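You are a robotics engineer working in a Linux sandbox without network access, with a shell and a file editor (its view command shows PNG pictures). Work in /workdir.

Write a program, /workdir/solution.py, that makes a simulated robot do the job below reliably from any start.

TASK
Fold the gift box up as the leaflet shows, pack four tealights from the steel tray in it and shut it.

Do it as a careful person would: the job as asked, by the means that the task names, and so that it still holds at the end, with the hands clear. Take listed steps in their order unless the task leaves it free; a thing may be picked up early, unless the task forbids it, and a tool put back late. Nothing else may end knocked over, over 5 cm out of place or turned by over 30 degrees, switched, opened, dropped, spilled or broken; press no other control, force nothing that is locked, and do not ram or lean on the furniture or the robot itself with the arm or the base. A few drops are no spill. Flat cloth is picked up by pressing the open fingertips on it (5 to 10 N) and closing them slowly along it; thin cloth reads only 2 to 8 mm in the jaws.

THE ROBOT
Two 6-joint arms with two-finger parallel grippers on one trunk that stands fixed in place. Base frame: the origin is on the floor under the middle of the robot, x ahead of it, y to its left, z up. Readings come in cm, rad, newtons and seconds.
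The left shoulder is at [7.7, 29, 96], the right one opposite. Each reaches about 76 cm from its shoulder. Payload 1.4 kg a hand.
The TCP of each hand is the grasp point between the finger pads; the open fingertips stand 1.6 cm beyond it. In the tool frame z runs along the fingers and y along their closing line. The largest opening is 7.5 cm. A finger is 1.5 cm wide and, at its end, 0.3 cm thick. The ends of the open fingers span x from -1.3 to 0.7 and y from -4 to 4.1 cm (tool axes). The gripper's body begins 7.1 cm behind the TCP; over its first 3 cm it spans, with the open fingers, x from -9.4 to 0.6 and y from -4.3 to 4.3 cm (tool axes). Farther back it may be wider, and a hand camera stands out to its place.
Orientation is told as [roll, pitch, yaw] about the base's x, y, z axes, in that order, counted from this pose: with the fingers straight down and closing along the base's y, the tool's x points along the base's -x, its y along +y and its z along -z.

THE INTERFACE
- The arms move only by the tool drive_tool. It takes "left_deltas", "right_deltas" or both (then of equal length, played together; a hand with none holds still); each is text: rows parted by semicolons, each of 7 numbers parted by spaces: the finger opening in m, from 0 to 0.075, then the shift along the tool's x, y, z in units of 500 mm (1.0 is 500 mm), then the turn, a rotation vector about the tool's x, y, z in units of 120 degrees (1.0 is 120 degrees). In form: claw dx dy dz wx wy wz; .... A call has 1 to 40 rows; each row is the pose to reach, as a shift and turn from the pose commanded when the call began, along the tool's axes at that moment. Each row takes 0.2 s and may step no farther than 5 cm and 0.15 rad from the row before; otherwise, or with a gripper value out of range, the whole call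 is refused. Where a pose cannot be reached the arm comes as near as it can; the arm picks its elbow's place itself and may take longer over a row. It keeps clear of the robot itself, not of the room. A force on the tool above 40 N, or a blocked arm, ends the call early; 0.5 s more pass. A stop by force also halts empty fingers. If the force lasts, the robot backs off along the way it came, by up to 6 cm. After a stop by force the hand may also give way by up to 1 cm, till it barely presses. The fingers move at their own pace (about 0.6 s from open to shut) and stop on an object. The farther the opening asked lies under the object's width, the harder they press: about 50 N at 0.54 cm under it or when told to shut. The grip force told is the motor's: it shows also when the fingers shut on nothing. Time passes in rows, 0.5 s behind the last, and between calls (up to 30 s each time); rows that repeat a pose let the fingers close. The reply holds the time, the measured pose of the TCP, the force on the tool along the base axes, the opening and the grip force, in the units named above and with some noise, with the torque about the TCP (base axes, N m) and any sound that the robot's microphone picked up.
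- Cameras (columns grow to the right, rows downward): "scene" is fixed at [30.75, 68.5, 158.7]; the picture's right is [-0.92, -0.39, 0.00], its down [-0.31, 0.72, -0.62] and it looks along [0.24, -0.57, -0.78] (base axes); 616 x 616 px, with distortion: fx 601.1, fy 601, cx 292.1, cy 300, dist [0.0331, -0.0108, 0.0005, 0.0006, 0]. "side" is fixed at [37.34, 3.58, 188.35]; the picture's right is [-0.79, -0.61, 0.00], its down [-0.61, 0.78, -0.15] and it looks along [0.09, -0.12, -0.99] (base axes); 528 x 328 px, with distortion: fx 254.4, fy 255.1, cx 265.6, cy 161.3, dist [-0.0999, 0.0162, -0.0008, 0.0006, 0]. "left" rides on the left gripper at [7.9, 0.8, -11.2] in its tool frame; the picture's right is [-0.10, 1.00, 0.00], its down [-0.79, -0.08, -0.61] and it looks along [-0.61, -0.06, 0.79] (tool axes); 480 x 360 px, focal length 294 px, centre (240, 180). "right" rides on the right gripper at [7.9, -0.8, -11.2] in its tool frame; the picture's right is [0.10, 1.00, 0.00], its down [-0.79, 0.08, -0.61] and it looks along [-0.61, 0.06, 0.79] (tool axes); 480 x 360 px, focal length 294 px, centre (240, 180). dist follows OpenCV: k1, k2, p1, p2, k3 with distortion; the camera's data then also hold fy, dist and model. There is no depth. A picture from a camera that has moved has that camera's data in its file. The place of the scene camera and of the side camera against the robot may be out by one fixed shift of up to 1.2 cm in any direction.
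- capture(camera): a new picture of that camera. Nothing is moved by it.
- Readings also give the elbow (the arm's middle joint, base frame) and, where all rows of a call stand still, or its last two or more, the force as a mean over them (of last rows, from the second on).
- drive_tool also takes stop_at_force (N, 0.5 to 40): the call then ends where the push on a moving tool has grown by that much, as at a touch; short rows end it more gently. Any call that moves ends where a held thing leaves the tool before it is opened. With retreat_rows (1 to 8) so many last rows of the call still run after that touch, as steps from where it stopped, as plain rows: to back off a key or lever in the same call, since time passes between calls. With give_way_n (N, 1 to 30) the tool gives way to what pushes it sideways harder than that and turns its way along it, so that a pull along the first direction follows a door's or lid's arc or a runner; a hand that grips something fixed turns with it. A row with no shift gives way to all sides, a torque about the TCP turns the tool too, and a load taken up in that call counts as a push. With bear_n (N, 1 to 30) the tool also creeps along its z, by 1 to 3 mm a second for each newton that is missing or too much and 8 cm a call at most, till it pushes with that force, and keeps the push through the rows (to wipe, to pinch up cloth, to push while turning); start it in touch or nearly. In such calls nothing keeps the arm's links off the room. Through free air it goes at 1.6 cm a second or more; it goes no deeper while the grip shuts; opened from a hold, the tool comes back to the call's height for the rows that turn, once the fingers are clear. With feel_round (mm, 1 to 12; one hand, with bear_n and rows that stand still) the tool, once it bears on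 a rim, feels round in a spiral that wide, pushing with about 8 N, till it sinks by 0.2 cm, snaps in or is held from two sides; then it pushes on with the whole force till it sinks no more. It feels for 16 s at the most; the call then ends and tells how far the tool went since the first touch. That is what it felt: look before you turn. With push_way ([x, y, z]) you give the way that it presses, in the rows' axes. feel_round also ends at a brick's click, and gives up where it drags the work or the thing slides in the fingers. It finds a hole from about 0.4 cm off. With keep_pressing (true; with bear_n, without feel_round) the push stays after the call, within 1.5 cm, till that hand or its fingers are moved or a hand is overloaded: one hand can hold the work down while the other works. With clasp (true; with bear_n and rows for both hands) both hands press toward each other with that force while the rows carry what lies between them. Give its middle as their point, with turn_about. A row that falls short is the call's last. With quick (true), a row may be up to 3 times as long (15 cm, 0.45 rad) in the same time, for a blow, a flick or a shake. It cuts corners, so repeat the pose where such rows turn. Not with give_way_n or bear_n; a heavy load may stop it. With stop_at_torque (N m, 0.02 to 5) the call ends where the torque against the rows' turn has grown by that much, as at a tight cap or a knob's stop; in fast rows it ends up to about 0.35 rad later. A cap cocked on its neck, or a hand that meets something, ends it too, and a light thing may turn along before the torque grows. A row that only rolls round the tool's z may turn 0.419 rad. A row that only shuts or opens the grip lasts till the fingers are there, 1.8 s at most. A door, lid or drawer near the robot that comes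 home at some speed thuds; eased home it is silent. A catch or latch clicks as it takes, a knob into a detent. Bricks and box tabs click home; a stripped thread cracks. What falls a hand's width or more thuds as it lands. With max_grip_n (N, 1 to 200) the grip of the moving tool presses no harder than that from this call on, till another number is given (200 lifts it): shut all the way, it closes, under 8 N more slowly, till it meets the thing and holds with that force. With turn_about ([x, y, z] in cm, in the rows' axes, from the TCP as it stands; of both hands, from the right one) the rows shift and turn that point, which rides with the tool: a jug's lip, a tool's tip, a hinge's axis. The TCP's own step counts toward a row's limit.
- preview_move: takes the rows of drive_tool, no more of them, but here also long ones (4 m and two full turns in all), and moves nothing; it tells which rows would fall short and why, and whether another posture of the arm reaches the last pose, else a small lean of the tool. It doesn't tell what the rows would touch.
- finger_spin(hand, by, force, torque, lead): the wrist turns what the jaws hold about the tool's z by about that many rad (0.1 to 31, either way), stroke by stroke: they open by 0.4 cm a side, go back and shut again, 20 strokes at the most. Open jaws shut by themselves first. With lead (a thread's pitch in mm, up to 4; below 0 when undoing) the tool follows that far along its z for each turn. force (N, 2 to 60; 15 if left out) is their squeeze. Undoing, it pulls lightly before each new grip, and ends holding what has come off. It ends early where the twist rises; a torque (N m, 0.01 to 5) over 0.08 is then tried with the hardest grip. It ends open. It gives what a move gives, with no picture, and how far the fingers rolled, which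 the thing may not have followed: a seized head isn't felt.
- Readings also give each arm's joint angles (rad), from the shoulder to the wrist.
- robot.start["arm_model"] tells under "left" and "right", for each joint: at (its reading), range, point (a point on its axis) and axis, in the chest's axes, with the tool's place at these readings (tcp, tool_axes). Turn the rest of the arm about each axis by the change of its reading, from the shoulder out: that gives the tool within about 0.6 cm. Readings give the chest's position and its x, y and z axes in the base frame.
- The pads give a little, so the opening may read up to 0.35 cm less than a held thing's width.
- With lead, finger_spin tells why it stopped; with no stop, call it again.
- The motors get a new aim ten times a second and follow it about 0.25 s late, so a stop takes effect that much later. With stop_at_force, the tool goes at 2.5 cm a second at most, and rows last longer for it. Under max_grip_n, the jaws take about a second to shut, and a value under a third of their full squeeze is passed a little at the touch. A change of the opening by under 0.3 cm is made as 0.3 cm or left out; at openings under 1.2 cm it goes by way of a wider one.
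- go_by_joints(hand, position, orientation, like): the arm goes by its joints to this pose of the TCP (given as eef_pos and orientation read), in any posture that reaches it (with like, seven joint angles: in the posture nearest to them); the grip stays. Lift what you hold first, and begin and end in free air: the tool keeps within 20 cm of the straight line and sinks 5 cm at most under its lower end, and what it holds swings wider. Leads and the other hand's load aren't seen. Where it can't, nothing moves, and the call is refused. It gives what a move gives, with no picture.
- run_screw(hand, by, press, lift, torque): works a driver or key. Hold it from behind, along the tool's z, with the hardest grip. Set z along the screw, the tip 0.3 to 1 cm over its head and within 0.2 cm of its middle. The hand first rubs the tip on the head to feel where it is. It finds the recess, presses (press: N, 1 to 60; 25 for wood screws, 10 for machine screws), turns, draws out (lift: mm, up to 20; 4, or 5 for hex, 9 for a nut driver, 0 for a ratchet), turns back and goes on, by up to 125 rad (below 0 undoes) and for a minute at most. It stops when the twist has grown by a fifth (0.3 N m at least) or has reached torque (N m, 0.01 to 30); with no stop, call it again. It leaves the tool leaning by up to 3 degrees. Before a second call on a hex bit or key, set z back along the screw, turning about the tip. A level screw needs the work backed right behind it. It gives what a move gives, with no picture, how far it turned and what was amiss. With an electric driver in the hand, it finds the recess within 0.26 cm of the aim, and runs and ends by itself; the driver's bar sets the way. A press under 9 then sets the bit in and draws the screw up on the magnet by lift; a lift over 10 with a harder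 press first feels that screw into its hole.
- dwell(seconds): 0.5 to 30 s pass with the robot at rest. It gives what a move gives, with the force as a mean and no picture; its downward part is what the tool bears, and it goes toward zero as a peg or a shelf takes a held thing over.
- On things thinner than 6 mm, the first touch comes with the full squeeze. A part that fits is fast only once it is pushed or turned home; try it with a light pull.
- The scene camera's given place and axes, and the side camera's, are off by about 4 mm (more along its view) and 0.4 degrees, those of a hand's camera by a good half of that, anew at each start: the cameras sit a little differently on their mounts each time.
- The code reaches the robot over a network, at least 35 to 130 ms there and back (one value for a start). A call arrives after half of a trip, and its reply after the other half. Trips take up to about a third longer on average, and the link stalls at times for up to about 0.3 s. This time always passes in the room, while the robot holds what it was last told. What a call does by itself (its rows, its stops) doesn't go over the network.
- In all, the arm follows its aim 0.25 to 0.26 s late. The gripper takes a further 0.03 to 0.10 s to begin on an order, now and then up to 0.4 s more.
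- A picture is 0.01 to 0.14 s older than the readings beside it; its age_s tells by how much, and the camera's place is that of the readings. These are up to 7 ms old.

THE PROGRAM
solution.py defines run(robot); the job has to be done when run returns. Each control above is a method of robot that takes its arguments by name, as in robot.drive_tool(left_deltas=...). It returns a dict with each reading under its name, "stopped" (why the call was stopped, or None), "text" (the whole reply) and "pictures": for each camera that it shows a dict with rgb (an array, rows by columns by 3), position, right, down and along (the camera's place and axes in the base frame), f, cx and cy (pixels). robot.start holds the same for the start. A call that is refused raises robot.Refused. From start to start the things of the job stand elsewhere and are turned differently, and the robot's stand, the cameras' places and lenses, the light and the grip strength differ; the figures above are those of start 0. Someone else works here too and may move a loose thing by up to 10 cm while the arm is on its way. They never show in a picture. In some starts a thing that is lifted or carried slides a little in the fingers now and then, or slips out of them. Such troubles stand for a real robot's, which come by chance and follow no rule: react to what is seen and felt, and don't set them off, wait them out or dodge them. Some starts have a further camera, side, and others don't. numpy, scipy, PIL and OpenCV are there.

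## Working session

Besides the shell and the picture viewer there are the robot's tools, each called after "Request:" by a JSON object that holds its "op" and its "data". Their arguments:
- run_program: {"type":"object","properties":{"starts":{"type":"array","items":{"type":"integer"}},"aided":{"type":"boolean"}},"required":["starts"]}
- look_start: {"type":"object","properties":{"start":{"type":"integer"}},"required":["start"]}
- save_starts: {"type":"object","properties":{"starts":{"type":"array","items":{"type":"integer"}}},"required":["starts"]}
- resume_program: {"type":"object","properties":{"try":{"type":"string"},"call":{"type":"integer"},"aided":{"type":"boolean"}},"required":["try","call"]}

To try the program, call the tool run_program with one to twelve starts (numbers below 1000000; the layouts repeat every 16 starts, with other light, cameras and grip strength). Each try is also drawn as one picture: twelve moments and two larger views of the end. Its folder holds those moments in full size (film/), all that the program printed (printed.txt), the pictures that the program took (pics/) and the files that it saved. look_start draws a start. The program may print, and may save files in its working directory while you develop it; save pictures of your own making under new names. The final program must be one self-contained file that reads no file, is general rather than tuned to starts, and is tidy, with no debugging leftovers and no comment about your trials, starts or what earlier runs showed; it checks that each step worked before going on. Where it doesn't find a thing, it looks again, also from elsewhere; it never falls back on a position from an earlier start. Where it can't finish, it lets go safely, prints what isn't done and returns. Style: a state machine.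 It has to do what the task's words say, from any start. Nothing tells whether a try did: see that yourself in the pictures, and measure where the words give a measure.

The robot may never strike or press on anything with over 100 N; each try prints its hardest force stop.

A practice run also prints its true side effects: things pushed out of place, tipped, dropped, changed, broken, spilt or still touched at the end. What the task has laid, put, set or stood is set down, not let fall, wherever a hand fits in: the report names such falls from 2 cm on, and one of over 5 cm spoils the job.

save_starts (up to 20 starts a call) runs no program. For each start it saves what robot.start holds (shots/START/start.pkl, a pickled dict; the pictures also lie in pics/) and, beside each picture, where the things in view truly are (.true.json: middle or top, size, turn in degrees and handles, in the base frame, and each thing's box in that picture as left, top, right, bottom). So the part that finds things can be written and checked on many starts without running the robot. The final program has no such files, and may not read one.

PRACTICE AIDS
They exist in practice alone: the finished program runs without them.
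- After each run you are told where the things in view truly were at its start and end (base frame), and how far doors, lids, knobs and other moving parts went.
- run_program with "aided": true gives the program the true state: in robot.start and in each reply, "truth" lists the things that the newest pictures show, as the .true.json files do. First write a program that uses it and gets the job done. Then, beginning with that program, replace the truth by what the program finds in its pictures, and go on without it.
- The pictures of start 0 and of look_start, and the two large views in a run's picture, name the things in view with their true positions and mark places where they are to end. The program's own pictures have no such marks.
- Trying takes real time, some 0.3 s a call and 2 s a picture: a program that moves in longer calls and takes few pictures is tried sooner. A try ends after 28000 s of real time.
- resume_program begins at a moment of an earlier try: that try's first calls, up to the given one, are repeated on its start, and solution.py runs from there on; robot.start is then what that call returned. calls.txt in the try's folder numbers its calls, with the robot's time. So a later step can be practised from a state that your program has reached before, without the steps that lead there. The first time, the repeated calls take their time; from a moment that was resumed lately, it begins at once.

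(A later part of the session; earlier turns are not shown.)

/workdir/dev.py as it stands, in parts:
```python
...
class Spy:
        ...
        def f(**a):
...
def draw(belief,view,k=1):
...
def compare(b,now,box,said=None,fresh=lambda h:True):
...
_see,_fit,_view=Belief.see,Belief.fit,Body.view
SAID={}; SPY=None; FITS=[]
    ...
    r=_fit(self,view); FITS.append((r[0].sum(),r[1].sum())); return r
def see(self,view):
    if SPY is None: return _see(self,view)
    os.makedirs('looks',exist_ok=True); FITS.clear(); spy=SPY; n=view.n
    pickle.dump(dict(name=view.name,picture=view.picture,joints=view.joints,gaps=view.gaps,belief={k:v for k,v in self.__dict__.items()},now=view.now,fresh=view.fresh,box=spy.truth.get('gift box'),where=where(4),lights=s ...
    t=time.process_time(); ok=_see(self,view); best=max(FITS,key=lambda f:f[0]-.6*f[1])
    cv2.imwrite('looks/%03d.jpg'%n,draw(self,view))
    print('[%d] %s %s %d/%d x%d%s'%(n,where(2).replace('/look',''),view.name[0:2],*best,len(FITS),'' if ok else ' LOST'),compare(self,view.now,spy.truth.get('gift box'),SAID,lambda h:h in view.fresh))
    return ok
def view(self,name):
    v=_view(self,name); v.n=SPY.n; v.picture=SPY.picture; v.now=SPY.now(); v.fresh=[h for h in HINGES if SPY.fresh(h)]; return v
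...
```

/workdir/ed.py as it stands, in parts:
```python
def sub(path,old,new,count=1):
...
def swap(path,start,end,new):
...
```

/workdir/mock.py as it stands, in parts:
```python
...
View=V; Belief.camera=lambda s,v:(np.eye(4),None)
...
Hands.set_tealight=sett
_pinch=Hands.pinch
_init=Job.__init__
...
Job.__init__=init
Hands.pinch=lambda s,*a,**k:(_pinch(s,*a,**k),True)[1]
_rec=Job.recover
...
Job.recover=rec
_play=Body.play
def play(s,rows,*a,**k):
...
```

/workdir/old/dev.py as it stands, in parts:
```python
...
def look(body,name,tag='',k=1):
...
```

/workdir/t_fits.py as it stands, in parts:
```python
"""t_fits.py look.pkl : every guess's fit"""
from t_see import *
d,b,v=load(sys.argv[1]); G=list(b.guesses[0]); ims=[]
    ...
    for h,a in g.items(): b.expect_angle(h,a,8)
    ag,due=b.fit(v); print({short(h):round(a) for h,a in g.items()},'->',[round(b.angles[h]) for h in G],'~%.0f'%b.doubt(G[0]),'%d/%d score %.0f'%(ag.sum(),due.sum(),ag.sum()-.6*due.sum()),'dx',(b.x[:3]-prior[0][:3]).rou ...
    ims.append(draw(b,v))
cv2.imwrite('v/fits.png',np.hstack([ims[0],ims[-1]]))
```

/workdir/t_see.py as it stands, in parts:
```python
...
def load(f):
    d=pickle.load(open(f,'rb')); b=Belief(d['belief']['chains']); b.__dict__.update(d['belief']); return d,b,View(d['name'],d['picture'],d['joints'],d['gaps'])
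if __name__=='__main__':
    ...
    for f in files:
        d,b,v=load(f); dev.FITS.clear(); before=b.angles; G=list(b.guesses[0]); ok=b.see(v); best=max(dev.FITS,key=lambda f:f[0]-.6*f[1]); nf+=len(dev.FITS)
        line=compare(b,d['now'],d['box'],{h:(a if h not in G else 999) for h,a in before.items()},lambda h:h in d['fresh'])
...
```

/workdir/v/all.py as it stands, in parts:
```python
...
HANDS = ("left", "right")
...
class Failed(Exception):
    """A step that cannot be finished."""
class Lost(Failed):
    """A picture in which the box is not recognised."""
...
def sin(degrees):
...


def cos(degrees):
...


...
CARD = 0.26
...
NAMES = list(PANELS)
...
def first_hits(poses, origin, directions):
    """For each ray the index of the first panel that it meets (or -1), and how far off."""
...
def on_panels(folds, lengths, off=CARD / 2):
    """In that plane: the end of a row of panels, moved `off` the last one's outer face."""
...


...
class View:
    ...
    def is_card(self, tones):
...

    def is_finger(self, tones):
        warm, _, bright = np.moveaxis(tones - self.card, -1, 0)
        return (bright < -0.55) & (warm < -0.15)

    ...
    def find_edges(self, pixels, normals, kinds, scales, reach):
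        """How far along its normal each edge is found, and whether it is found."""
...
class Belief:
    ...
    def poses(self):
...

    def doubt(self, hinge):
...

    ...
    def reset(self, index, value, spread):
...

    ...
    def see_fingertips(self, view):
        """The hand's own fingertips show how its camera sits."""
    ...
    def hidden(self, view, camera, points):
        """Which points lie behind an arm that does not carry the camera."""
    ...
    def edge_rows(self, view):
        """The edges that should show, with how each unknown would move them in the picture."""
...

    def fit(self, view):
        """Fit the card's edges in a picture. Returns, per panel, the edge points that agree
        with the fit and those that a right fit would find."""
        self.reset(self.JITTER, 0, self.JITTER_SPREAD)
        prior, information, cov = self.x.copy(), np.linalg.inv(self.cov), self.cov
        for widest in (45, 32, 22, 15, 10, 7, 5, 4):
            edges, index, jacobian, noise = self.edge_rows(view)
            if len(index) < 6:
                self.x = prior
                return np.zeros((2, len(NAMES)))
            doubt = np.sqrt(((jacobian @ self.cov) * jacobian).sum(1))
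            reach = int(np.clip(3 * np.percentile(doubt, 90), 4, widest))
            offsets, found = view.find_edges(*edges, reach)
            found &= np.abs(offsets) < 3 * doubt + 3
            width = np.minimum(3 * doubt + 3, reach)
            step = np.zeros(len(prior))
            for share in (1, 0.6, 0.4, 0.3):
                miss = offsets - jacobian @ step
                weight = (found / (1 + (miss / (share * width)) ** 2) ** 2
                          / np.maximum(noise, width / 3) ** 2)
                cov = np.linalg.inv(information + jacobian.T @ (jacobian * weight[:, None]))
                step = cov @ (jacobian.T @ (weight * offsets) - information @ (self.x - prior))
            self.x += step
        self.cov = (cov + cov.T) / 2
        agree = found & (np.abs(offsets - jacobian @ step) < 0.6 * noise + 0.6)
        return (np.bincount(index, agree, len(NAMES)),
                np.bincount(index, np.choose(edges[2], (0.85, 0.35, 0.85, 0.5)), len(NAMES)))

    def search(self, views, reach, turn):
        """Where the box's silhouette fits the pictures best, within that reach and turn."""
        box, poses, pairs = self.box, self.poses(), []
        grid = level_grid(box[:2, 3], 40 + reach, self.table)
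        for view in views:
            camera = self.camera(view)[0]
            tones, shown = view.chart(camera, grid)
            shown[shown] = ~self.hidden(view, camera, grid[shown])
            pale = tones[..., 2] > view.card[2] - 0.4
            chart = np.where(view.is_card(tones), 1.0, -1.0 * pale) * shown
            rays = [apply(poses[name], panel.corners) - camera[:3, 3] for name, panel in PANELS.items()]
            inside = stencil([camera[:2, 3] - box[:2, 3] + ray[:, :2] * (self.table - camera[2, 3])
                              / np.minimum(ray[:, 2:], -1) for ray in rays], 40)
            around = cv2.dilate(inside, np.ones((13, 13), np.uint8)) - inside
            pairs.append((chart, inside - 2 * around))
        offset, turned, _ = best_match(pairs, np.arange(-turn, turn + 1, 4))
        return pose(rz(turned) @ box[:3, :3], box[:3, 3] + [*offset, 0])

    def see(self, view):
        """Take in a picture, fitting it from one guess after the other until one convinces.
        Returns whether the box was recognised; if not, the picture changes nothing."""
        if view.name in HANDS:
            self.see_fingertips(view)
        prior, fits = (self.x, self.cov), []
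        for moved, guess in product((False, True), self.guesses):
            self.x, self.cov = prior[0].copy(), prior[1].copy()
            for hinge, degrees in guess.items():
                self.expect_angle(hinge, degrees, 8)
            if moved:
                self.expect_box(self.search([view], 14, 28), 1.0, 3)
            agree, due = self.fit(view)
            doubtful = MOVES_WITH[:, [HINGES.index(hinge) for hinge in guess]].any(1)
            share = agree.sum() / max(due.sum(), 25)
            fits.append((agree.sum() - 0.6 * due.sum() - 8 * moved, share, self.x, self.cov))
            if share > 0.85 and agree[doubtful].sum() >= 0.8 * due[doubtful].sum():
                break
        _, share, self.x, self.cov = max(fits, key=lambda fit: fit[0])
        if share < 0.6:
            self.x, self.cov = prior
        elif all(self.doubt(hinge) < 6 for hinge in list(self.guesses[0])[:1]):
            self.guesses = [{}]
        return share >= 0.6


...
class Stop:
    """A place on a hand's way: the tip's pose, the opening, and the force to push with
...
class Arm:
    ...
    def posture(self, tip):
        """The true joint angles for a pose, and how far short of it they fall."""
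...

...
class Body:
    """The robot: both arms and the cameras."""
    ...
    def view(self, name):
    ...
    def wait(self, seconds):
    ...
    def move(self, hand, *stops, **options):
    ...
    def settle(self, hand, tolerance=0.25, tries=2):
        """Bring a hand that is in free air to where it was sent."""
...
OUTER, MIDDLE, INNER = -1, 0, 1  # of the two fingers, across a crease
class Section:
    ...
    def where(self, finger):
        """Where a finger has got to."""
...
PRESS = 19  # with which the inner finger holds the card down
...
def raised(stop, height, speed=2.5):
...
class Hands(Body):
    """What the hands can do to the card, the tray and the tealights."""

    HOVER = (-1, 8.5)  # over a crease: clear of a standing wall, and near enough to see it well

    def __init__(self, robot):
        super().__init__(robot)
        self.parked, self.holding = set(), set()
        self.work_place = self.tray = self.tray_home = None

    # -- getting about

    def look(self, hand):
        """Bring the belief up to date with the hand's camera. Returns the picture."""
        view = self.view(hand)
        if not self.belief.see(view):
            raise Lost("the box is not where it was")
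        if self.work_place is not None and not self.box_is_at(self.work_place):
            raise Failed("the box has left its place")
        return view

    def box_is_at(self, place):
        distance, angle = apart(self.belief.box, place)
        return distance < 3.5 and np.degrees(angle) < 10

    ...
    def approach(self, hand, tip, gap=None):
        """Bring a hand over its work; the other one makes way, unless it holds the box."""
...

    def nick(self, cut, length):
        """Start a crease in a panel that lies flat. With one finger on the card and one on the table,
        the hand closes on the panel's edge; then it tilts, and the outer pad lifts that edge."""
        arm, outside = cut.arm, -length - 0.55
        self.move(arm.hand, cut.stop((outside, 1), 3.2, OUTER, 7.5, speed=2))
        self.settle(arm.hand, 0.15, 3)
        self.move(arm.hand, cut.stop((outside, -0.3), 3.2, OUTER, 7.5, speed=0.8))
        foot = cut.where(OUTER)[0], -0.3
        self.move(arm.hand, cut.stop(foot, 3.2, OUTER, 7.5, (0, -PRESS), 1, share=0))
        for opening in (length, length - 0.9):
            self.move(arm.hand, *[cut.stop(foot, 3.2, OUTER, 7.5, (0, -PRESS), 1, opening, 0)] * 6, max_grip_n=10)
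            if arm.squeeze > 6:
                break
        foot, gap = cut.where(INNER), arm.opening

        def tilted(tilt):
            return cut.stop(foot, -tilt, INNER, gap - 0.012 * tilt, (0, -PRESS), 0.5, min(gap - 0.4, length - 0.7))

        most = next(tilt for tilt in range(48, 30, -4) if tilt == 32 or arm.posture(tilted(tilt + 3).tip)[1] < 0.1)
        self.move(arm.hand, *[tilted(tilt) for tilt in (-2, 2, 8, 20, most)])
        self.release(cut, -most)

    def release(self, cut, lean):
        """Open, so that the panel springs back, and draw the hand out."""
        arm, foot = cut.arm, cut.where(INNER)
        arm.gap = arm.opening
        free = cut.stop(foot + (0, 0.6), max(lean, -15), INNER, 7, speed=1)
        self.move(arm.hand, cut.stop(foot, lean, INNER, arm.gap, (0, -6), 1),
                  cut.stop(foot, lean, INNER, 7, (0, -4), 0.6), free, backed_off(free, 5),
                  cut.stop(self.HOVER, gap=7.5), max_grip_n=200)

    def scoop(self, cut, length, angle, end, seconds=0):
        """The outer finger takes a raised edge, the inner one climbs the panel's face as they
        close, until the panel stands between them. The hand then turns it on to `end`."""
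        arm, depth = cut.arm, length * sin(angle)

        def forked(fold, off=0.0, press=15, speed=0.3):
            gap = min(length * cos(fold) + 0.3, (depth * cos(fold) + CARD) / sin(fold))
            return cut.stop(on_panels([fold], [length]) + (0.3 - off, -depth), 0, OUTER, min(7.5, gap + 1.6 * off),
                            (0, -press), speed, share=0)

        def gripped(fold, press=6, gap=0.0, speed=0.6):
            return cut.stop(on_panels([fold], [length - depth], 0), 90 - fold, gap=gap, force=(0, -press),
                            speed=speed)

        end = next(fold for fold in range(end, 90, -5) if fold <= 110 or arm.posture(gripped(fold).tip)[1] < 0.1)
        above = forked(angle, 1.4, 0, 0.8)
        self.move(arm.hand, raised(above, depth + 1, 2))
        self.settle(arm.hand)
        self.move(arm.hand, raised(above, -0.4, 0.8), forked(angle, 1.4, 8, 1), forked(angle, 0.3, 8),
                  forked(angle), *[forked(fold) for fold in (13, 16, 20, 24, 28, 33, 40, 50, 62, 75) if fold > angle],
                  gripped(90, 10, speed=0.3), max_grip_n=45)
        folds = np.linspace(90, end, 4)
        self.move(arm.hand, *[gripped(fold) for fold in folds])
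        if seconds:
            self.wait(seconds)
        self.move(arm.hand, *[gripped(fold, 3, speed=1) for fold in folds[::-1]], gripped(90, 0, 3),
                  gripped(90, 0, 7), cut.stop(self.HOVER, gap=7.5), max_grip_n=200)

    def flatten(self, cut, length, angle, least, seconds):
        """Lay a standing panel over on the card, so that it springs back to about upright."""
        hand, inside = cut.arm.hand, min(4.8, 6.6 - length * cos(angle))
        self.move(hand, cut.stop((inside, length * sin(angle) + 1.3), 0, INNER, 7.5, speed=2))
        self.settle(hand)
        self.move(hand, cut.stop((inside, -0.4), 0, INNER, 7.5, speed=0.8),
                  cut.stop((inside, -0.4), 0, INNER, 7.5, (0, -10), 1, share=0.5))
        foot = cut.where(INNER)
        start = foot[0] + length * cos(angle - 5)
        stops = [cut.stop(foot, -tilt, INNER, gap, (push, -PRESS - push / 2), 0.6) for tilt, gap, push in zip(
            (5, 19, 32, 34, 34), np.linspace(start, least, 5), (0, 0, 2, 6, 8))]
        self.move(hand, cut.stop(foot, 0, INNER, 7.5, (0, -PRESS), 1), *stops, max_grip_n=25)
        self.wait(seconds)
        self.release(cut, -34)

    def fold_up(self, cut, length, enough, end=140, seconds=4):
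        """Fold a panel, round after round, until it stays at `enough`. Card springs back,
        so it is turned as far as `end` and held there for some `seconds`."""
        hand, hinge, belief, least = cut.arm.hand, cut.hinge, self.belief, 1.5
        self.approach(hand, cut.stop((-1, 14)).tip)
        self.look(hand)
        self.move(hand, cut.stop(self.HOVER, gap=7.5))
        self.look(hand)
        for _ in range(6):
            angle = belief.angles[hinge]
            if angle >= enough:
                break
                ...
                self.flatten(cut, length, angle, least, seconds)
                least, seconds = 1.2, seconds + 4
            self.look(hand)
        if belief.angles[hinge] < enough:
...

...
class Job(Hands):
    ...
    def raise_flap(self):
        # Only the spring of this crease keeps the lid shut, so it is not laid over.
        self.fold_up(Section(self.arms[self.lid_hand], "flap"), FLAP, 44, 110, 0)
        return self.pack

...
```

View /workdir/v/fits.png

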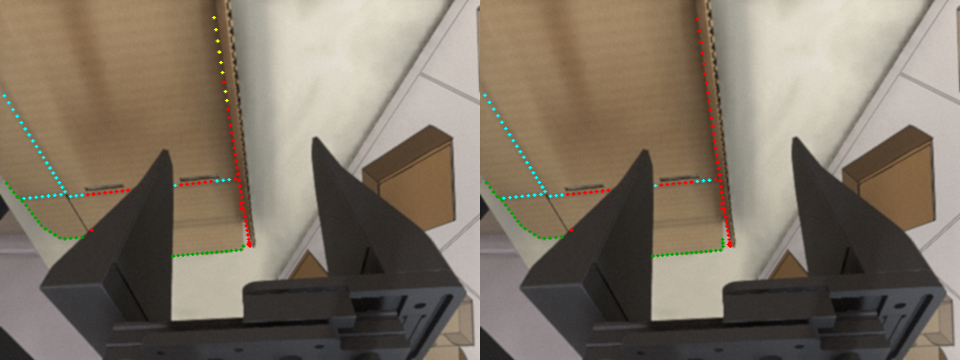

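```bash
cd /workdir && ls runs/07[0-8]*/looks/[0-9]*.pkl | wc -l; ls runs/06*/looks/[0-9]*.pkl | wc -l; F="$(ls runs/07[18]*/looks/[0-9]*.pkl runs/06[2-5]*/looks/[0-9]*.pkl 2>/dev/null)"; echo $F | wc -w; time python t_see.py $F | cut -c1-150 | tail -32
```

```text
406
225
307
064 0_124 carry le 129/150 x1  box 0.1 -0.9 2 z0.4 | s+=85~1(71)* be+=-9~1(-1)*
064 0_128 survey sc 275/287 x1  box 0.7 -0.5 -0 z0.6 | s+=85~1(71)* be+=-9~1(-1)*
064 0_129 survey si 0/149 x2 LOST box -0.2 -0.7 2 z0.6 | s+=85~1(71)* be+=-10~1(-1)*
064 0_130 survey le 251/230 x1  box 0.0 -0.6 2 z0.8 | s+=85~1(71)* be+=-10~1(-1)*
064 0_131 survey ri 167/150 x1  box -0.0 -0.7 2 z0.7 | s+=85~1(71)* be+=-9~1(-1)*
064 0_135 carry le 129/150 x1  box 0.2 -0.8 2 z0.5 | s+=84~1(71)* be+=-10~1(-1)*
064 14_175 fold_up le 58/76 x2  box -3.3 -0.1 0 z0.5 | s+=85~1(72)*
064 14_179 carry le 68/89 x2  box -3.2 0.1 -0 z0.5 | s+=85~1(72)*
064 2_111 carry le 99/103 x2  box 1.0 0.1 -0 z-0.4 | s+=90~1(69)*
064 2_121 carry le 134/109 x1  box 1.3 -0.2 0 z-0.7 | s+=91~1(69)*
064 2_124 fold_up ri 179/135 x1  box 1.6 -0.2 0 z-0.8 | s+=76~2(69)*
071 0_005 survey si 0/170 x2 LOST box -1.2 -0.0 0 z0.2 |
071 0_186 fold_up le 114/91 x4  box 2.0 -0.5 -1 z0.4 | s+=25~8(83)*
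071 0_280 tuck_front le 78/90 x7  box 1.3 -0.1 -1 z0.3 | fr=55~2(54) rim=90~7(26)* in=91~7(32)* fe+=85~2(83)
071 0_283 tuck_front le 65/86 x2  box 1.3 -0.2 -1 z0.2 | rim=90~6(26)* in=91~6(32)* s+=75~6(83)*
071 0_299 tuck_front le 88/96 x12  box 1.5 -0.3 -1 z0.2 | fr=40~3(54)* rim=89~6(10)* in=90~6(26)*
071 0_302 tuck_front le 63/87 x2  box 1.5 -0.4 -1 z0.2 | fr=39~3(54)* rim=90~6(10)* in=90~6(26)* s+=73~4(80)* s-=81~3(73)*
071 0_318 tuck_front le 90/99 x6  box 1.5 -0.2 -1 z0.2 | fr=27~4(54)* rim=88~6(9)* in=89~6(24)* s+=72~5(79)*
071 0_321 tuck_front le 51/86 x2 LOST box 1.5 -0.2 -1 z0.2 | fr=27~4(54)* rim=88~6(9)* in=89~6(24)* s+=72~5(79)*
071 2_121 fold_up ri 211/166 x1  box 0.2 -0.6 -1 z-0.5 | s-=6~4(0)*
078 2_058 fold_up le 83/79 x14  box 0.3 0.2 2 z-0.2 | s+=13~8(81)*
078 2_065 fold_up le 84/77 x14  box 0.3 0.3 2 z-0.2 | s+=1~8(81)*
078 2_075 fold_up le 113/96 x6  box 0.7 0.1 1 z-0.3 | s+=87~1(81)* fe+=-6~1(-1)
078 2_079 carry le 132/135 x1  box 0.9 0.2 0 z-0.3 | s+=89~1(81)* fe+=-7~1(-1)*
078 2_086 carry le 129/128 x1  box 1.1 -0.2 -0 z-0.4 | s+=88~1(81)* fe+=-7~1(-1)*
078 2_089 fold_up ri 228/171 x1  box 0.6 -0.1 -1 z-0.6 | fe+=-7~1(-1)*
078 2_091 fold_up ri 168/124 x1  box 0.5 -0.1 -1 z-0.6 | fe+=-7~1(-1)*
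078 2_101 fold_up ri 162/114 x1  box 0.6 -0.2 -1 z-0.6 | s+=87~1(81)* fe+=-7~1(-1)* s-=17~3(16)
078 2_109 fold_up ri 171/123 x1  box 0.0 -0.3 -1 z-0.6 | s+=87~1(81)* fe+=-7~1(-1)* s-=69~1(67)
078 2_117 fold_up ri 105/94 x14  box 0.5 -0.1 -2 z-0.6 | s+=87~1(81)* fe+=-7~1(-1)* s-=83~2(85) fe-=0~3(-7)* be-=-0~2(-7)*
078 5_075 fold_up le 65/143 x14 LOST box 3.1 2.5 -5 z0.1 | s-=10~3(7)
307 looks 37 flagged; angle rms 11.2 fits 464 cpu 67
real	0m58.122s
user	1m7.791s
sys	0m0.236s
```

```bash
cd /workdir && python - <<'EOF'
from ed import *
sub('d','''    def search(self, views, reach, turn):''','''    def cover(self, view):
        """How much card less how much bare table the picture shows where the box should be."""
        camera = self.camera(view)[0]
        rows, columns = np.mgrid[3:view.rgb.shape[0]:6, 3:view.rgb.shape[1]:6]
        rays = view.rays(camera, np.c_[columns.ravel(), rows.ravel()])
        index, depth = first_hits(self.poses(), camera[:3, 3], rays)
        met = index >= 0
        clear = ~self.hidden(view, camera, camera[:3, 3] + rays[met] * depth[met, None])
        return view.card_or_table(view.tones[rows, columns].reshape(-1, 3)[met][clear]).sum()

    def search(self, views, reach, turn):''')
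sub('d','''            pale = tones[..., 2] > view.card[2] - 0.4
            chart = np.where(view.is_card(tones), 1.0, -1.0 * pale) * shown
''','''            chart = view.card_or_table(tones) * shown
''')
sub('c','''    def is_finger(self, tones):''','''    def card_or_table(self, tones):
        """1 for card, -1 for anything else that is as bright, 0 for what is dark."""
        return np.where(self.is_card(tones), 1.0, -1.0 * (tones[..., 2] > self.card[2] - 0.4))

    def is_finger(self, tones):''')
sub('d','''fits.append((agree.sum() - 0.6 * due.sum() - 8 * moved, share, self.x, self.cov))''','''score = agree.sum() - 0.6 * due.sum() + 0.2 * self.cover(view) - 8 * moved
            fits.append((score, share, self.x, self.cov))''')
sub('t_fits.py',"'dx',","'cover %.0f'%(0.2*b.cover(v)),'dx',")
EOF
F="$(ls runs/07[18]*/looks/[0-9]*.pkl runs/06[2-5]*/looks/[0-9]*.pkl 2>/dev/null)"; python t_see.py $F | grep -E "fold_up|tuck|looks" | cut -c1-130; python t_fits.py runs/078_start2/looks/075.pkl | cut -c1-150;  python t_fits.py runs/071_start0/looks/280.pkl | cut -c1-200
```

```text
064 14_175 fold_up le 58/76 x2  box -3.3 -0.1 0 z0.5 | s+=85~1(72)*
064 2_124 fold_up ri 179/135 x1  box 1.6 -0.2 0 z-0.8 | s+=76~2(69)*
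071 0_186 fold_up le 114/91 x4  box 2.0 -0.5 -1 z0.4 | s+=25~8(83)*
071 0_280 tuck_front le 78/90 x7  box 1.3 -0.1 -1 z0.3 | fr=55~2(54) rim=90~7(26)* in=91~7(32)* fe+=85~2(83)
071 0_283 tuck_front le 65/86 x2  box 1.3 -0.2 -1 z0.2 | rim=90~6(26)* in=91~6(32)* s+=75~6(83)*
071 0_299 tuck_front le 88/96 x12  box 1.5 -0.3 -1 z0.2 | fr=40~3(54)* rim=89~6(10)* in=90~6(26)*
071 0_302 tuck_front le 63/87 x2  box 1.5 -0.4 -1 z0.2 | fr=39~3(54)* rim=90~6(10)* in=90~6(26)* s+=73~4(80)* s-=81~3(73)*
071 0_318 tuck_front le 90/99 x6  box 1.5 -0.2 -1 z0.2 | fr=27~4(54)* rim=88~6(9)* in=89~6(24)* s+=72~5(79)*
071 0_321 tuck_front le 51/86 x2 LOST box 1.5 -0.2 -1 z0.2 | fr=27~4(54)* rim=88~6(9)* in=89~6(24)* s+=72~5(79)*
071 2_121 fold_up ri 211/166 x1  box 0.2 -0.6 -1 z-0.5 | s-=6~4(0)*
078 2_075 fold_up le 113/96 x6  box 0.7 0.1 1 z-0.3 | s+=87~1(81)* fe+=-6~1(-1)
078 2_089 fold_up ri 228/171 x1  box 0.6 -0.1 -1 z-0.6 | fe+=-7~1(-1)*
078 2_091 fold_up ri 168/124 x1  box 0.5 -0.1 -1 z-0.6 | fe+=-7~1(-1)*
078 2_101 fold_up ri 162/114 x1  box 0.6 -0.2 -1 z-0.6 | s+=87~1(81)* fe+=-7~1(-1)* s-=17~3(16)
078 2_109 fold_up ri 171/123 x1  box 0.0 -0.3 -1 z-0.6 | s+=87~1(81)* fe+=-7~1(-1)* s-=69~1(67)
078 2_117 fold_up ri 105/94 x14  box 0.5 -0.1 -2 z-0.6 | s+=87~1(81)* fe+=-7~1(-1)* s-=83~2(85) fe-=0~3(-7)* be-=-0~2(-7)*
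078 5_075 fold_up le 65/143 x14 LOST box 3.1 2.5 -5 z0.1 | s-=10~3(7)
307 looks 35 flagged; angle rms 6.2 fits 464 cpu 76
{'s+': 14} -> [15] ~8 105/117 score 34 cover 251 dx [ 1.11 -0.26 -0.  ] fr:9/10 in:25/21 s+:26/34 fe+:0/17 s-:27/20 fe-:18/14
{'s+': 1} -> [2] ~8 104/117 score 33 cover 253 dx [ 1.09 -0.27  0.  ] fr:9/10 in:25/21 s+:26/34 fe+:0/17 s-:26/20 fe-:18/14
{'s+': 0} -> [1] ~8 105/117 score 34 cover 253 dx [ 1.09 -0.26  0.  ] fr:10/10 in:25/21 s+:26/34 fe+:0/17 s-:26/20 fe-:18/14
{'s+': 25} -> [26] ~8 105/117 score 34 cover 252 dx [ 1.13 -0.26 -0.  ] fr:10/10 in:23/20 s+:26/35 fe+:0/17 s-:28/20 fe-:18/14
{'s+': 50} -> [75] ~3 89/103 score 27 cover 302 dx [ 1.24 -0.24 -0.01] fr:9/10 in:22/19 s+:3/25 fe+:4/13 s-:33/20 fe-:18/14
{'s+': 75} -> [87] ~1 113/96 score 55 cover 297 dx [ 1.18 -0.21 -0.  ] fr:10/10 in:22/18 s+:20/13 fe+:10/18 s-:33/20 fe-:18/14
{'s+': 100} -> [91] ~1 105/110 score 38 cover 297 dx [ 1.33 -0.17 -0.01] fr:9/10 in:22/19 s+:12/23 fe+:11/22 s-:33/20 fe-:18/14
{'s+': 81} -> [90] ~1 107/108 score 42 cover 297 dx [ 1.26 -0.19 -0.01] fr:10/10 in:22/19 s+:14/23 fe+:10/20 s-:33/20 fe-:18/14
{'fr': 90, 'rim': 90, 'in': 90} -> [55, 90, 91] ~2 78/92 score 23 cover 272 dx [-0.04 -0.02 -0.02] rim:22/18 bk:12/9 fe+:1/4 s-:25/33 fe-:4/12 be-:12/11
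{'fr': 53, 'rim': 43, 'in': 43} -> [54, 33, 31] ~2 84/110 score 18 cover 271 dx [ 0.   -0.17 -0.01] fr:5/8 in:29/43 bk:12/8 s-:26/33 fe-:0/4 be-:12/11
{'fr': 70, 'rim': 30, 'in': 30} -> [57, 29, 31] ~2 84/110 score 18 cover 271 dx [-0.04 -0.03 -0.01] fr:8/8 in:27/43 bk:11/8 s-:26/33 fe-:0/4 be-:12/11
{'fr': 50, 'rim': 25, 'in': 25} -> [56, 31, 31] ~2 84/109 score 19 cover 271 dx [-0.02 -0.09 -0.01] fr:8/8 in:27/43 bk:11/8 s-:26/32 fe-:0/4 be-:12/11
{'fr': 70, 'rim': 58, 'in': 58} -> [70, 58, 58] ~4 45/76 score -1 cover 253 dx [ 0.02 -0.14 -0.02] rim:0/14 in:2/10 bk:11/8 s-:20/29 be-:12/11
{'fr': 58, 'rim': 14, 'in': 14} -> [57, 29, 31] ~2 84/111 score 17 cover 271 dx [-0.05 -0.02 -0.02] fr:8/8 in:27/43 bk:12/9 s-:25/33 fe-:0/4 be-:12/11
{'fr': 54, 'rim': 26, 'in': 32} -> [56, 27, 34] ~2 86/109 score 21 cover 271 dx [-0.02 -0.1  -0.01] fr:8/8 in:29/43 bk:11/8 s-:26/32 fe-:0/4 be-:12/11
```

View /workdir/v/fits.png

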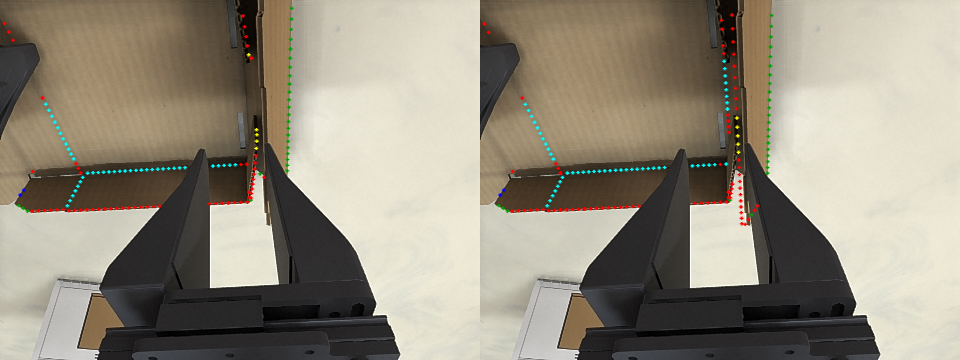

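```bash
cd /workdir && python - <<'EOF'
from ed import *
swap('d','    def fit(self, view):','    def cover(','''    def fit(self, views):
        """Fit the card's edges in some pictures. Returns, per panel, the edge points that agree
        with the fit and those that a right fit would find."""
        self.reset(self.JITTER, 0, self.JITTER_SPREAD)
        prior, information = self.x.copy(), np.linalg.inv(self.cov)
        for widest in (45, 32, 22, 15, 10, 7, 5, 4):
            parts = [part for part in (self.edge_misses(view, widest) for view in views) if part]
            if not parts:
                self.x = prior
                return np.zeros((2, len(NAMES)))
            offsets, found, width, noise, jacobian, index, kinds = map(np.concatenate, zip(*parts))
            step = np.zeros(len(prior))
            for share in (1, 0.6, 0.4, 0.3):
                miss = offsets - jacobian @ step
                weight = (found / (1 + (miss / (share * width)) ** 2) ** 2
                          / np.maximum(noise, width / 3) ** 2)
                cov = np.linalg.inv(information + jacobian.T @ (jacobian * weight[:, None]))
                step = cov @ (jacobian.T @ (weight * offsets) - information @ (self.x - prior))
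            self.x += step
        self.cov = (cov + cov.T) / 2
        agree = found & (np.abs(offsets - jacobian @ step) < 0.6 * noise + 0.6)
        return (np.bincount(index, agree, len(NAMES)),
                np.bincount(index, np.choose(kinds, (0.85, 0.35, 0.85, 0.5)), len(NAMES)))

''')
sub('d','''    def fit(self, views):''','''    def edge_misses(self, view, widest):
        """How far off those edges are found, searching as widely as their doubt calls for."""
        edges, index, jacobian, noise = self.edge_rows(view)
        if len(index) < 6:
            return None
        spread = 3 * np.sqrt(((jacobian @ self.cov) * jacobian).sum(1))
        reach = int(np.clip(np.percentile(spread, 90), 4, widest))
        offsets, found = view.find_edges(*edges, reach)
        found &= np.abs(offsets) < spread + 3
        return offsets, found, np.minimum(spread + 3, reach), noise, jacobian, index, edges[2]

    def fit(self, views):''')
swap('d','    def see(self, view):','            self.x, self.cov = prior[0].copy()','''    def see(self, *views):
        """Take in pictures, fitting them from one guess after the other until one convinces.
        Returns whether the box was recognised; if not, they change nothing."""
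        for view in views:
            if view.name in HANDS:
                self.see_fingertips(view)
        prior, fits = (self.x, self.cov), []
        for moved, guess in product((False, True), self.guesses):
''')
sub('d','self.search([view], 14, 28)','self.search(views, 14, 28)')
sub('d','agree, due = self.fit(view)','agree, due = self.fit(views)')
sub('d','0.2 * self.cover(view) - 8','0.2 * sum(map(self.cover, views)) - 8')
swap('f','    def look(self, hand):','    def box_is_at','''    def look(self, hand, *viewpoints):
        """Bring the belief up to date with the hand's camera, from where it is and from further
        viewpoints: card that is seen edge on leaves much in doubt. Returns the last picture."""
        views = [self.view(hand)]
        for stop in viewpoints:
            self.move(hand, stop)
            views.append(self.view(hand))
        if not self.belief.see(*views):
            raise Lost("the box is not where it was")
        if self.work_place is not None and not self.box_is_at(self.work_place):
            raise Failed("the box has left its place")
        return views[-1]

''')
swap('f','    def nick(','    def release(','''    def nick(self, cut, length):
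        """Start a crease in a panel that lies flat. With one finger on the card and one on the table,
        the hand closes until the panel is a strut between them; then it tilts and takes it along."""
        arm, outside = cut.arm, -length - 0.6

        def level(opening):
            return cut.stop((outside, -0.3), 3.5, OUTER, 7.5, (0, -PRESS), 0.3, opening, 0)

        def tilted(tilt, less):
            return cut.stop(foot, -tilt, INNER, gap, (0, -PRESS), 0.5, gap - less)

        self.move(arm.hand, cut.stop((outside, 1), 3.5, OUTER, 7.5, speed=2))
        self.settle(arm.hand, 0.2)
        self.move(arm.hand, cut.stop((outside, -0.3), 3.5, OUTER, 7.5, speed=0.8), level(7.5),
                  *[level(opening) for opening in np.linspace(7.5, length, 8)], level(length), max_grip_n=35)
        if arm.squeeze < 6:
            self.move(arm.hand, *[level(length - 0.5)] * 3)
        foot, gap = cut.where(INNER), arm.opening
        most = next((tilt for tilt in (48, 44, 40, 36) if arm.posture(tilted(tilt + 3, 0).tip)[1] < 0.1), 32)
        self.move(arm.hand, tilted(-2, 0.35), tilted(4, 0.35), tilted(12, 0.7), tilted(most, 0.7))
        self.release(cut, -most)

''')
swap('f','    def scoop(','    def flatten(','''    def scoop(self, cut, length, angle, end, seconds):
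        """The outer finger takes a raised edge, the inner one climbs the panel's face as they
        close, until the panel stands between them. The hand then turns it on to `end`."""
        arm, depth = cut.arm, length * sin(angle)

        def forked(fold, off=0.0, press=None, speed=0.3):
            gap = min(length * cos(fold) + 0.3, (depth * cos(fold) + CARD) / sin(fold)) + 1.6 * off
            press = np.interp(fold, (25, 60), (16, 5)) if press is None else press
            return cut.stop(on_panels([fold], [length]) - (off, depth), 0, OUTER, min(gap, 7.5), (0, -press),
                            speed, min(gap, 7.5) - 0.3 * (fold > angle), 0)

        def gripped(fold, gap=0.0, speed=0.6):
            return cut.stop(on_panels([fold], [length - depth], 0), 90 - fold, gap=gap, force=(0, -3), speed=speed)

        self.move(arm.hand, raised(forked(angle, 1.1, 0), depth + 1, 2))
        self.settle(arm.hand)
        folds = [fold for fold in (13, 16, 20, 24, 28, 33, 40, 50, 62, 75) if fold > angle + 1]
        self.move(arm.hand, raised(forked(angle, 1.1, 0), -0.4, 0.8), forked(angle, 1.1, 8, 1),
                  forked(angle, 0.2, 8), forked(angle), *[forked(fold) for fold in folds if fold < 40], max_grip_n=45)
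        if arm.squeeze > 3 or angle > 25:
            self.move(arm.hand, *[forked(fold) for fold in folds if fold >= 40], gripped(90, speed=0.3))
            end = next((fold for fold in range(end, 105, -5) if arm.posture(gripped(fold + 3).tip)[1] < 0.1), 105)
            way = np.linspace(90, end, 4)
            self.move(arm.hand, *[gripped(fold) for fold in way])
            self.wait(seconds)
            self.move(arm.hand, *[gripped(fold, speed=1) for fold in way[::-1]])
        arm.gap = arm.opening
        free = Stop(arm.tip, 7, speed=1)
        self.move(arm.hand, raised(free, 0.3, 1), raised(free, 6), cut.stop(self.HOVER, gap=7.5), max_grip_n=200)

''')
sub('f','''        self.approach(hand, cut.stop((-1, 14)).tip)
        self.look(hand)
        self.move(hand, cut.stop(self.HOVER, gap=7.5))
        self.look(hand)
''','''        self.approach(hand, cut.stop((2, 14)).tip, 7.5)
        self.look(hand)
        self.look(hand, cut.stop(self.HOVER))
''')
sub('f','''seconds + 4
            self.look(hand)''','''seconds + 4
            self.look(hand, cut.stop((-3.5, 8.5)))''')
sub('f','HOVER = (-1, 8.5)','HOVER = (3, 8.5)')
sub('f',"self.look(hand, cut.stop(self.HOVER))","self.look(hand, cut.stop((-3.5, 8.5)))")
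sub('h','FLAP, 44, 110, 0)','FLAP, 44, 110, 0.5)')
swap('dev.py','def see(self,view):','def view(self,name):','''def see(self,*views):
    if SPY is None: return _see(self,*views)
    os.makedirs('looks',exist_ok=True); FITS.clear(); spy=SPY; view=views[-1]; n=view.n
    pickle.dump(dict(name=view.name,picture=view.picture,joints=view.joints,gaps=view.gaps,more=[(v.name,v.picture,v.joints,v.gaps) for v in views[:-1]],belief={k:v for k,v in self.__dict__.items()},now=view.now,fresh=view.fresh,box=spy.truth.get('gift box'),where=where(4),lights=spy.lights),open('looks/%03d.pkl'%n,'wb'))
    t=time.process_time(); ok=_see(self,*views); best=max(FITS,key=lambda f:f[0]-.6*f[1])
    cv2.imwrite('looks/%03d.jpg'%n,np.hstack([draw(self,v) for v in views if v.rgb.shape==view.rgb.shape]))
    print('[%d] %s %s %d/%d x%d%s'%(n,where(2).replace('/look',''),view.name[0:2],*best,len(FITS),'' if ok else ' LOST'),compare(self,view.now,spy.truth.get('gift box'),SAID,lambda h:any(h in v.fresh for v in views)))
    return ok
''')
sub('t_see.py',"return d,b,View(d['name'],d['picture'],d['joints'],d['gaps'])","d['views']=[View(*m) for m in d.get('more',[])]+[View(d['name'],d['picture'],d['joints'],d['gaps'])]; return d,b,d['views'][-1]")
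sub('t_see.py',"ok=b.see(v)","ok=b.see(*d['views'])")
sub('t_see.py',"draw(b,v))","np.hstack([draw(b,v) for v in d['views']]))")
sub('t_fits.py',"b.fit(v)","b.fit(d['views'])")
sub('t_fits.py',"0.2*b.cover(v)","0.2*sum(map(b.cover,d['views']))")
sub('t_fits.py',"ims.append(draw(b,v))","ims.append(np.vstack([draw(b,v) for v in d['views']]))")
sub('mock.py',"def see(self,view):","def see(self,*views):")
swap('mock.py',"_pinch=Hands.pinch","_init=","")
swap('mock.py',"Hands.pinch=lambda","_rec=","")
swap('mock.py',"_play=Body.play","TR=[","")
EOF
python t_see.py runs/078_start2/looks/0[0-7]*.pkl | tail -3; python mock.py 0 2 5 8 | cut -c1-150
```

```text
078 2_075 fold_up le 113/96 x6  box 0.7 0.1 1 z-0.3 | s+=87~1(81)* fe+=-6~1(-1)
078 2_079 carry le 132/135 x1  box 0.9 0.2 0 z-0.3 | s+=89~1(81)* fe+=-7~1(-1)*
12 looks 2 flagged; angle rms 3.6 fits 43 cpu 5
   trouble the inner wall's edge slips off the finger
   trouble the inner wall's edge slips off the finger
   trouble the inner wall's edge slips off the finger
   trouble the inner wall's edge slips off the finger
   trouble the inner wall's edge slips off the finger
   trouble the inner wall's edge slips off the finger
   trouble the inner wall's edge slips off the finger
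   trouble the inner wall's edge slips off the finger
   trouble the inner wall's edge slips off the finger
   trouble the inner wall's edge slips off the finger
   trouble the inner wall's edge slips off the finger
Not done: raise front wall and what follows (the inner wall's edge slips off the finger).
== layout 0 calls 427 pics 60 robot s 910 cpu 13 goal [41.5  6. ]
     raise_near_side/raise_side/fold_up {'short_deg': 4.5}
   trouble the inner wall's edge slips off the finger
   trouble the inner wall's edge slips off the finger
   trouble the inner wall's edge slips off the finger
   trouble the inner wall's edge slips off the finger
   trouble the inner wall's edge slips off the finger
   trouble the inner wall's edge slips off the finger
   trouble the inner wall's edge slips off the finger
   trouble the inner wall's edge slips off the finger
   trouble the inner wall's edge slips off the finger
   trouble the inner wall's edge slips off the finger
   trouble the inner wall's edge slips off the finger
Not done: raise front wall and what follows (the inner wall's edge slips off the finger).
== layout 2 calls 428 pics 60 robot s 909 cpu 12 goal [36.7 -4.5]
     raise_far_side/work_at/carry {'short_deg': 6.3}
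     raise_near_side/work_at/carry {'short_deg': 7.0}
   trouble the inner wall's edge slips off the finger
   trouble the inner wall's edge slips off the finger
   trouble the inner wall's edge slips off the finger
   trouble the inner wall's edge slips off the finger
   trouble the inner wall's edge slips off the finger
   trouble the inner wall's edge slips off the finger
   trouble the inner wall's edge slips off the finger
   trouble the inner wall's edge slips off the finger
   trouble the inner wall's edge slips off the finger
   trouble the inner wall's edge slips off the finger
   trouble the inner wall's edge slips off the finger
Not done: raise front wall and what follows (the inner wall's edge slips off the finger).
== layout 5 calls 427 pics 60 robot s 919 cpu 12 goal [36.7  6. ]
     raise_far_side/work_at/carry {'short_deg': 7.6}
   trouble the inner wall's edge slips off the finger
   trouble the inner wall's edge slips off the finger
   trouble the inner wall's edge slips off the finger
   trouble the inner wall's edge slips off the finger
   trouble the inner wall's edge slips off the finger
   trouble the inner wall's edge slips off the finger
   trouble the inner wall's edge slips off the finger
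   trouble the inner wall's edge slips off the finger
   trouble the inner wall's edge slips off the finger
   trouble the inner wall's edge slips off the finger
   trouble the inner wall's edge slips off the finger
Not done: raise front wall and what follows (the inner wall's edge slips off the finger).
== layout 8 calls 427 pics 60 robot s 914 cpu 12 goal [41.5  6. ]
     raise_near_side/raise_side/fold_up {'short_deg': 4.5}
{'find_things': 5, 'move_tray_aside': 23, 'raise_first_side': 42, 'raise_far_side': 77, 'raise_near_side': 35, 'fold_front_ears': 50, 'raise_front_wal
```

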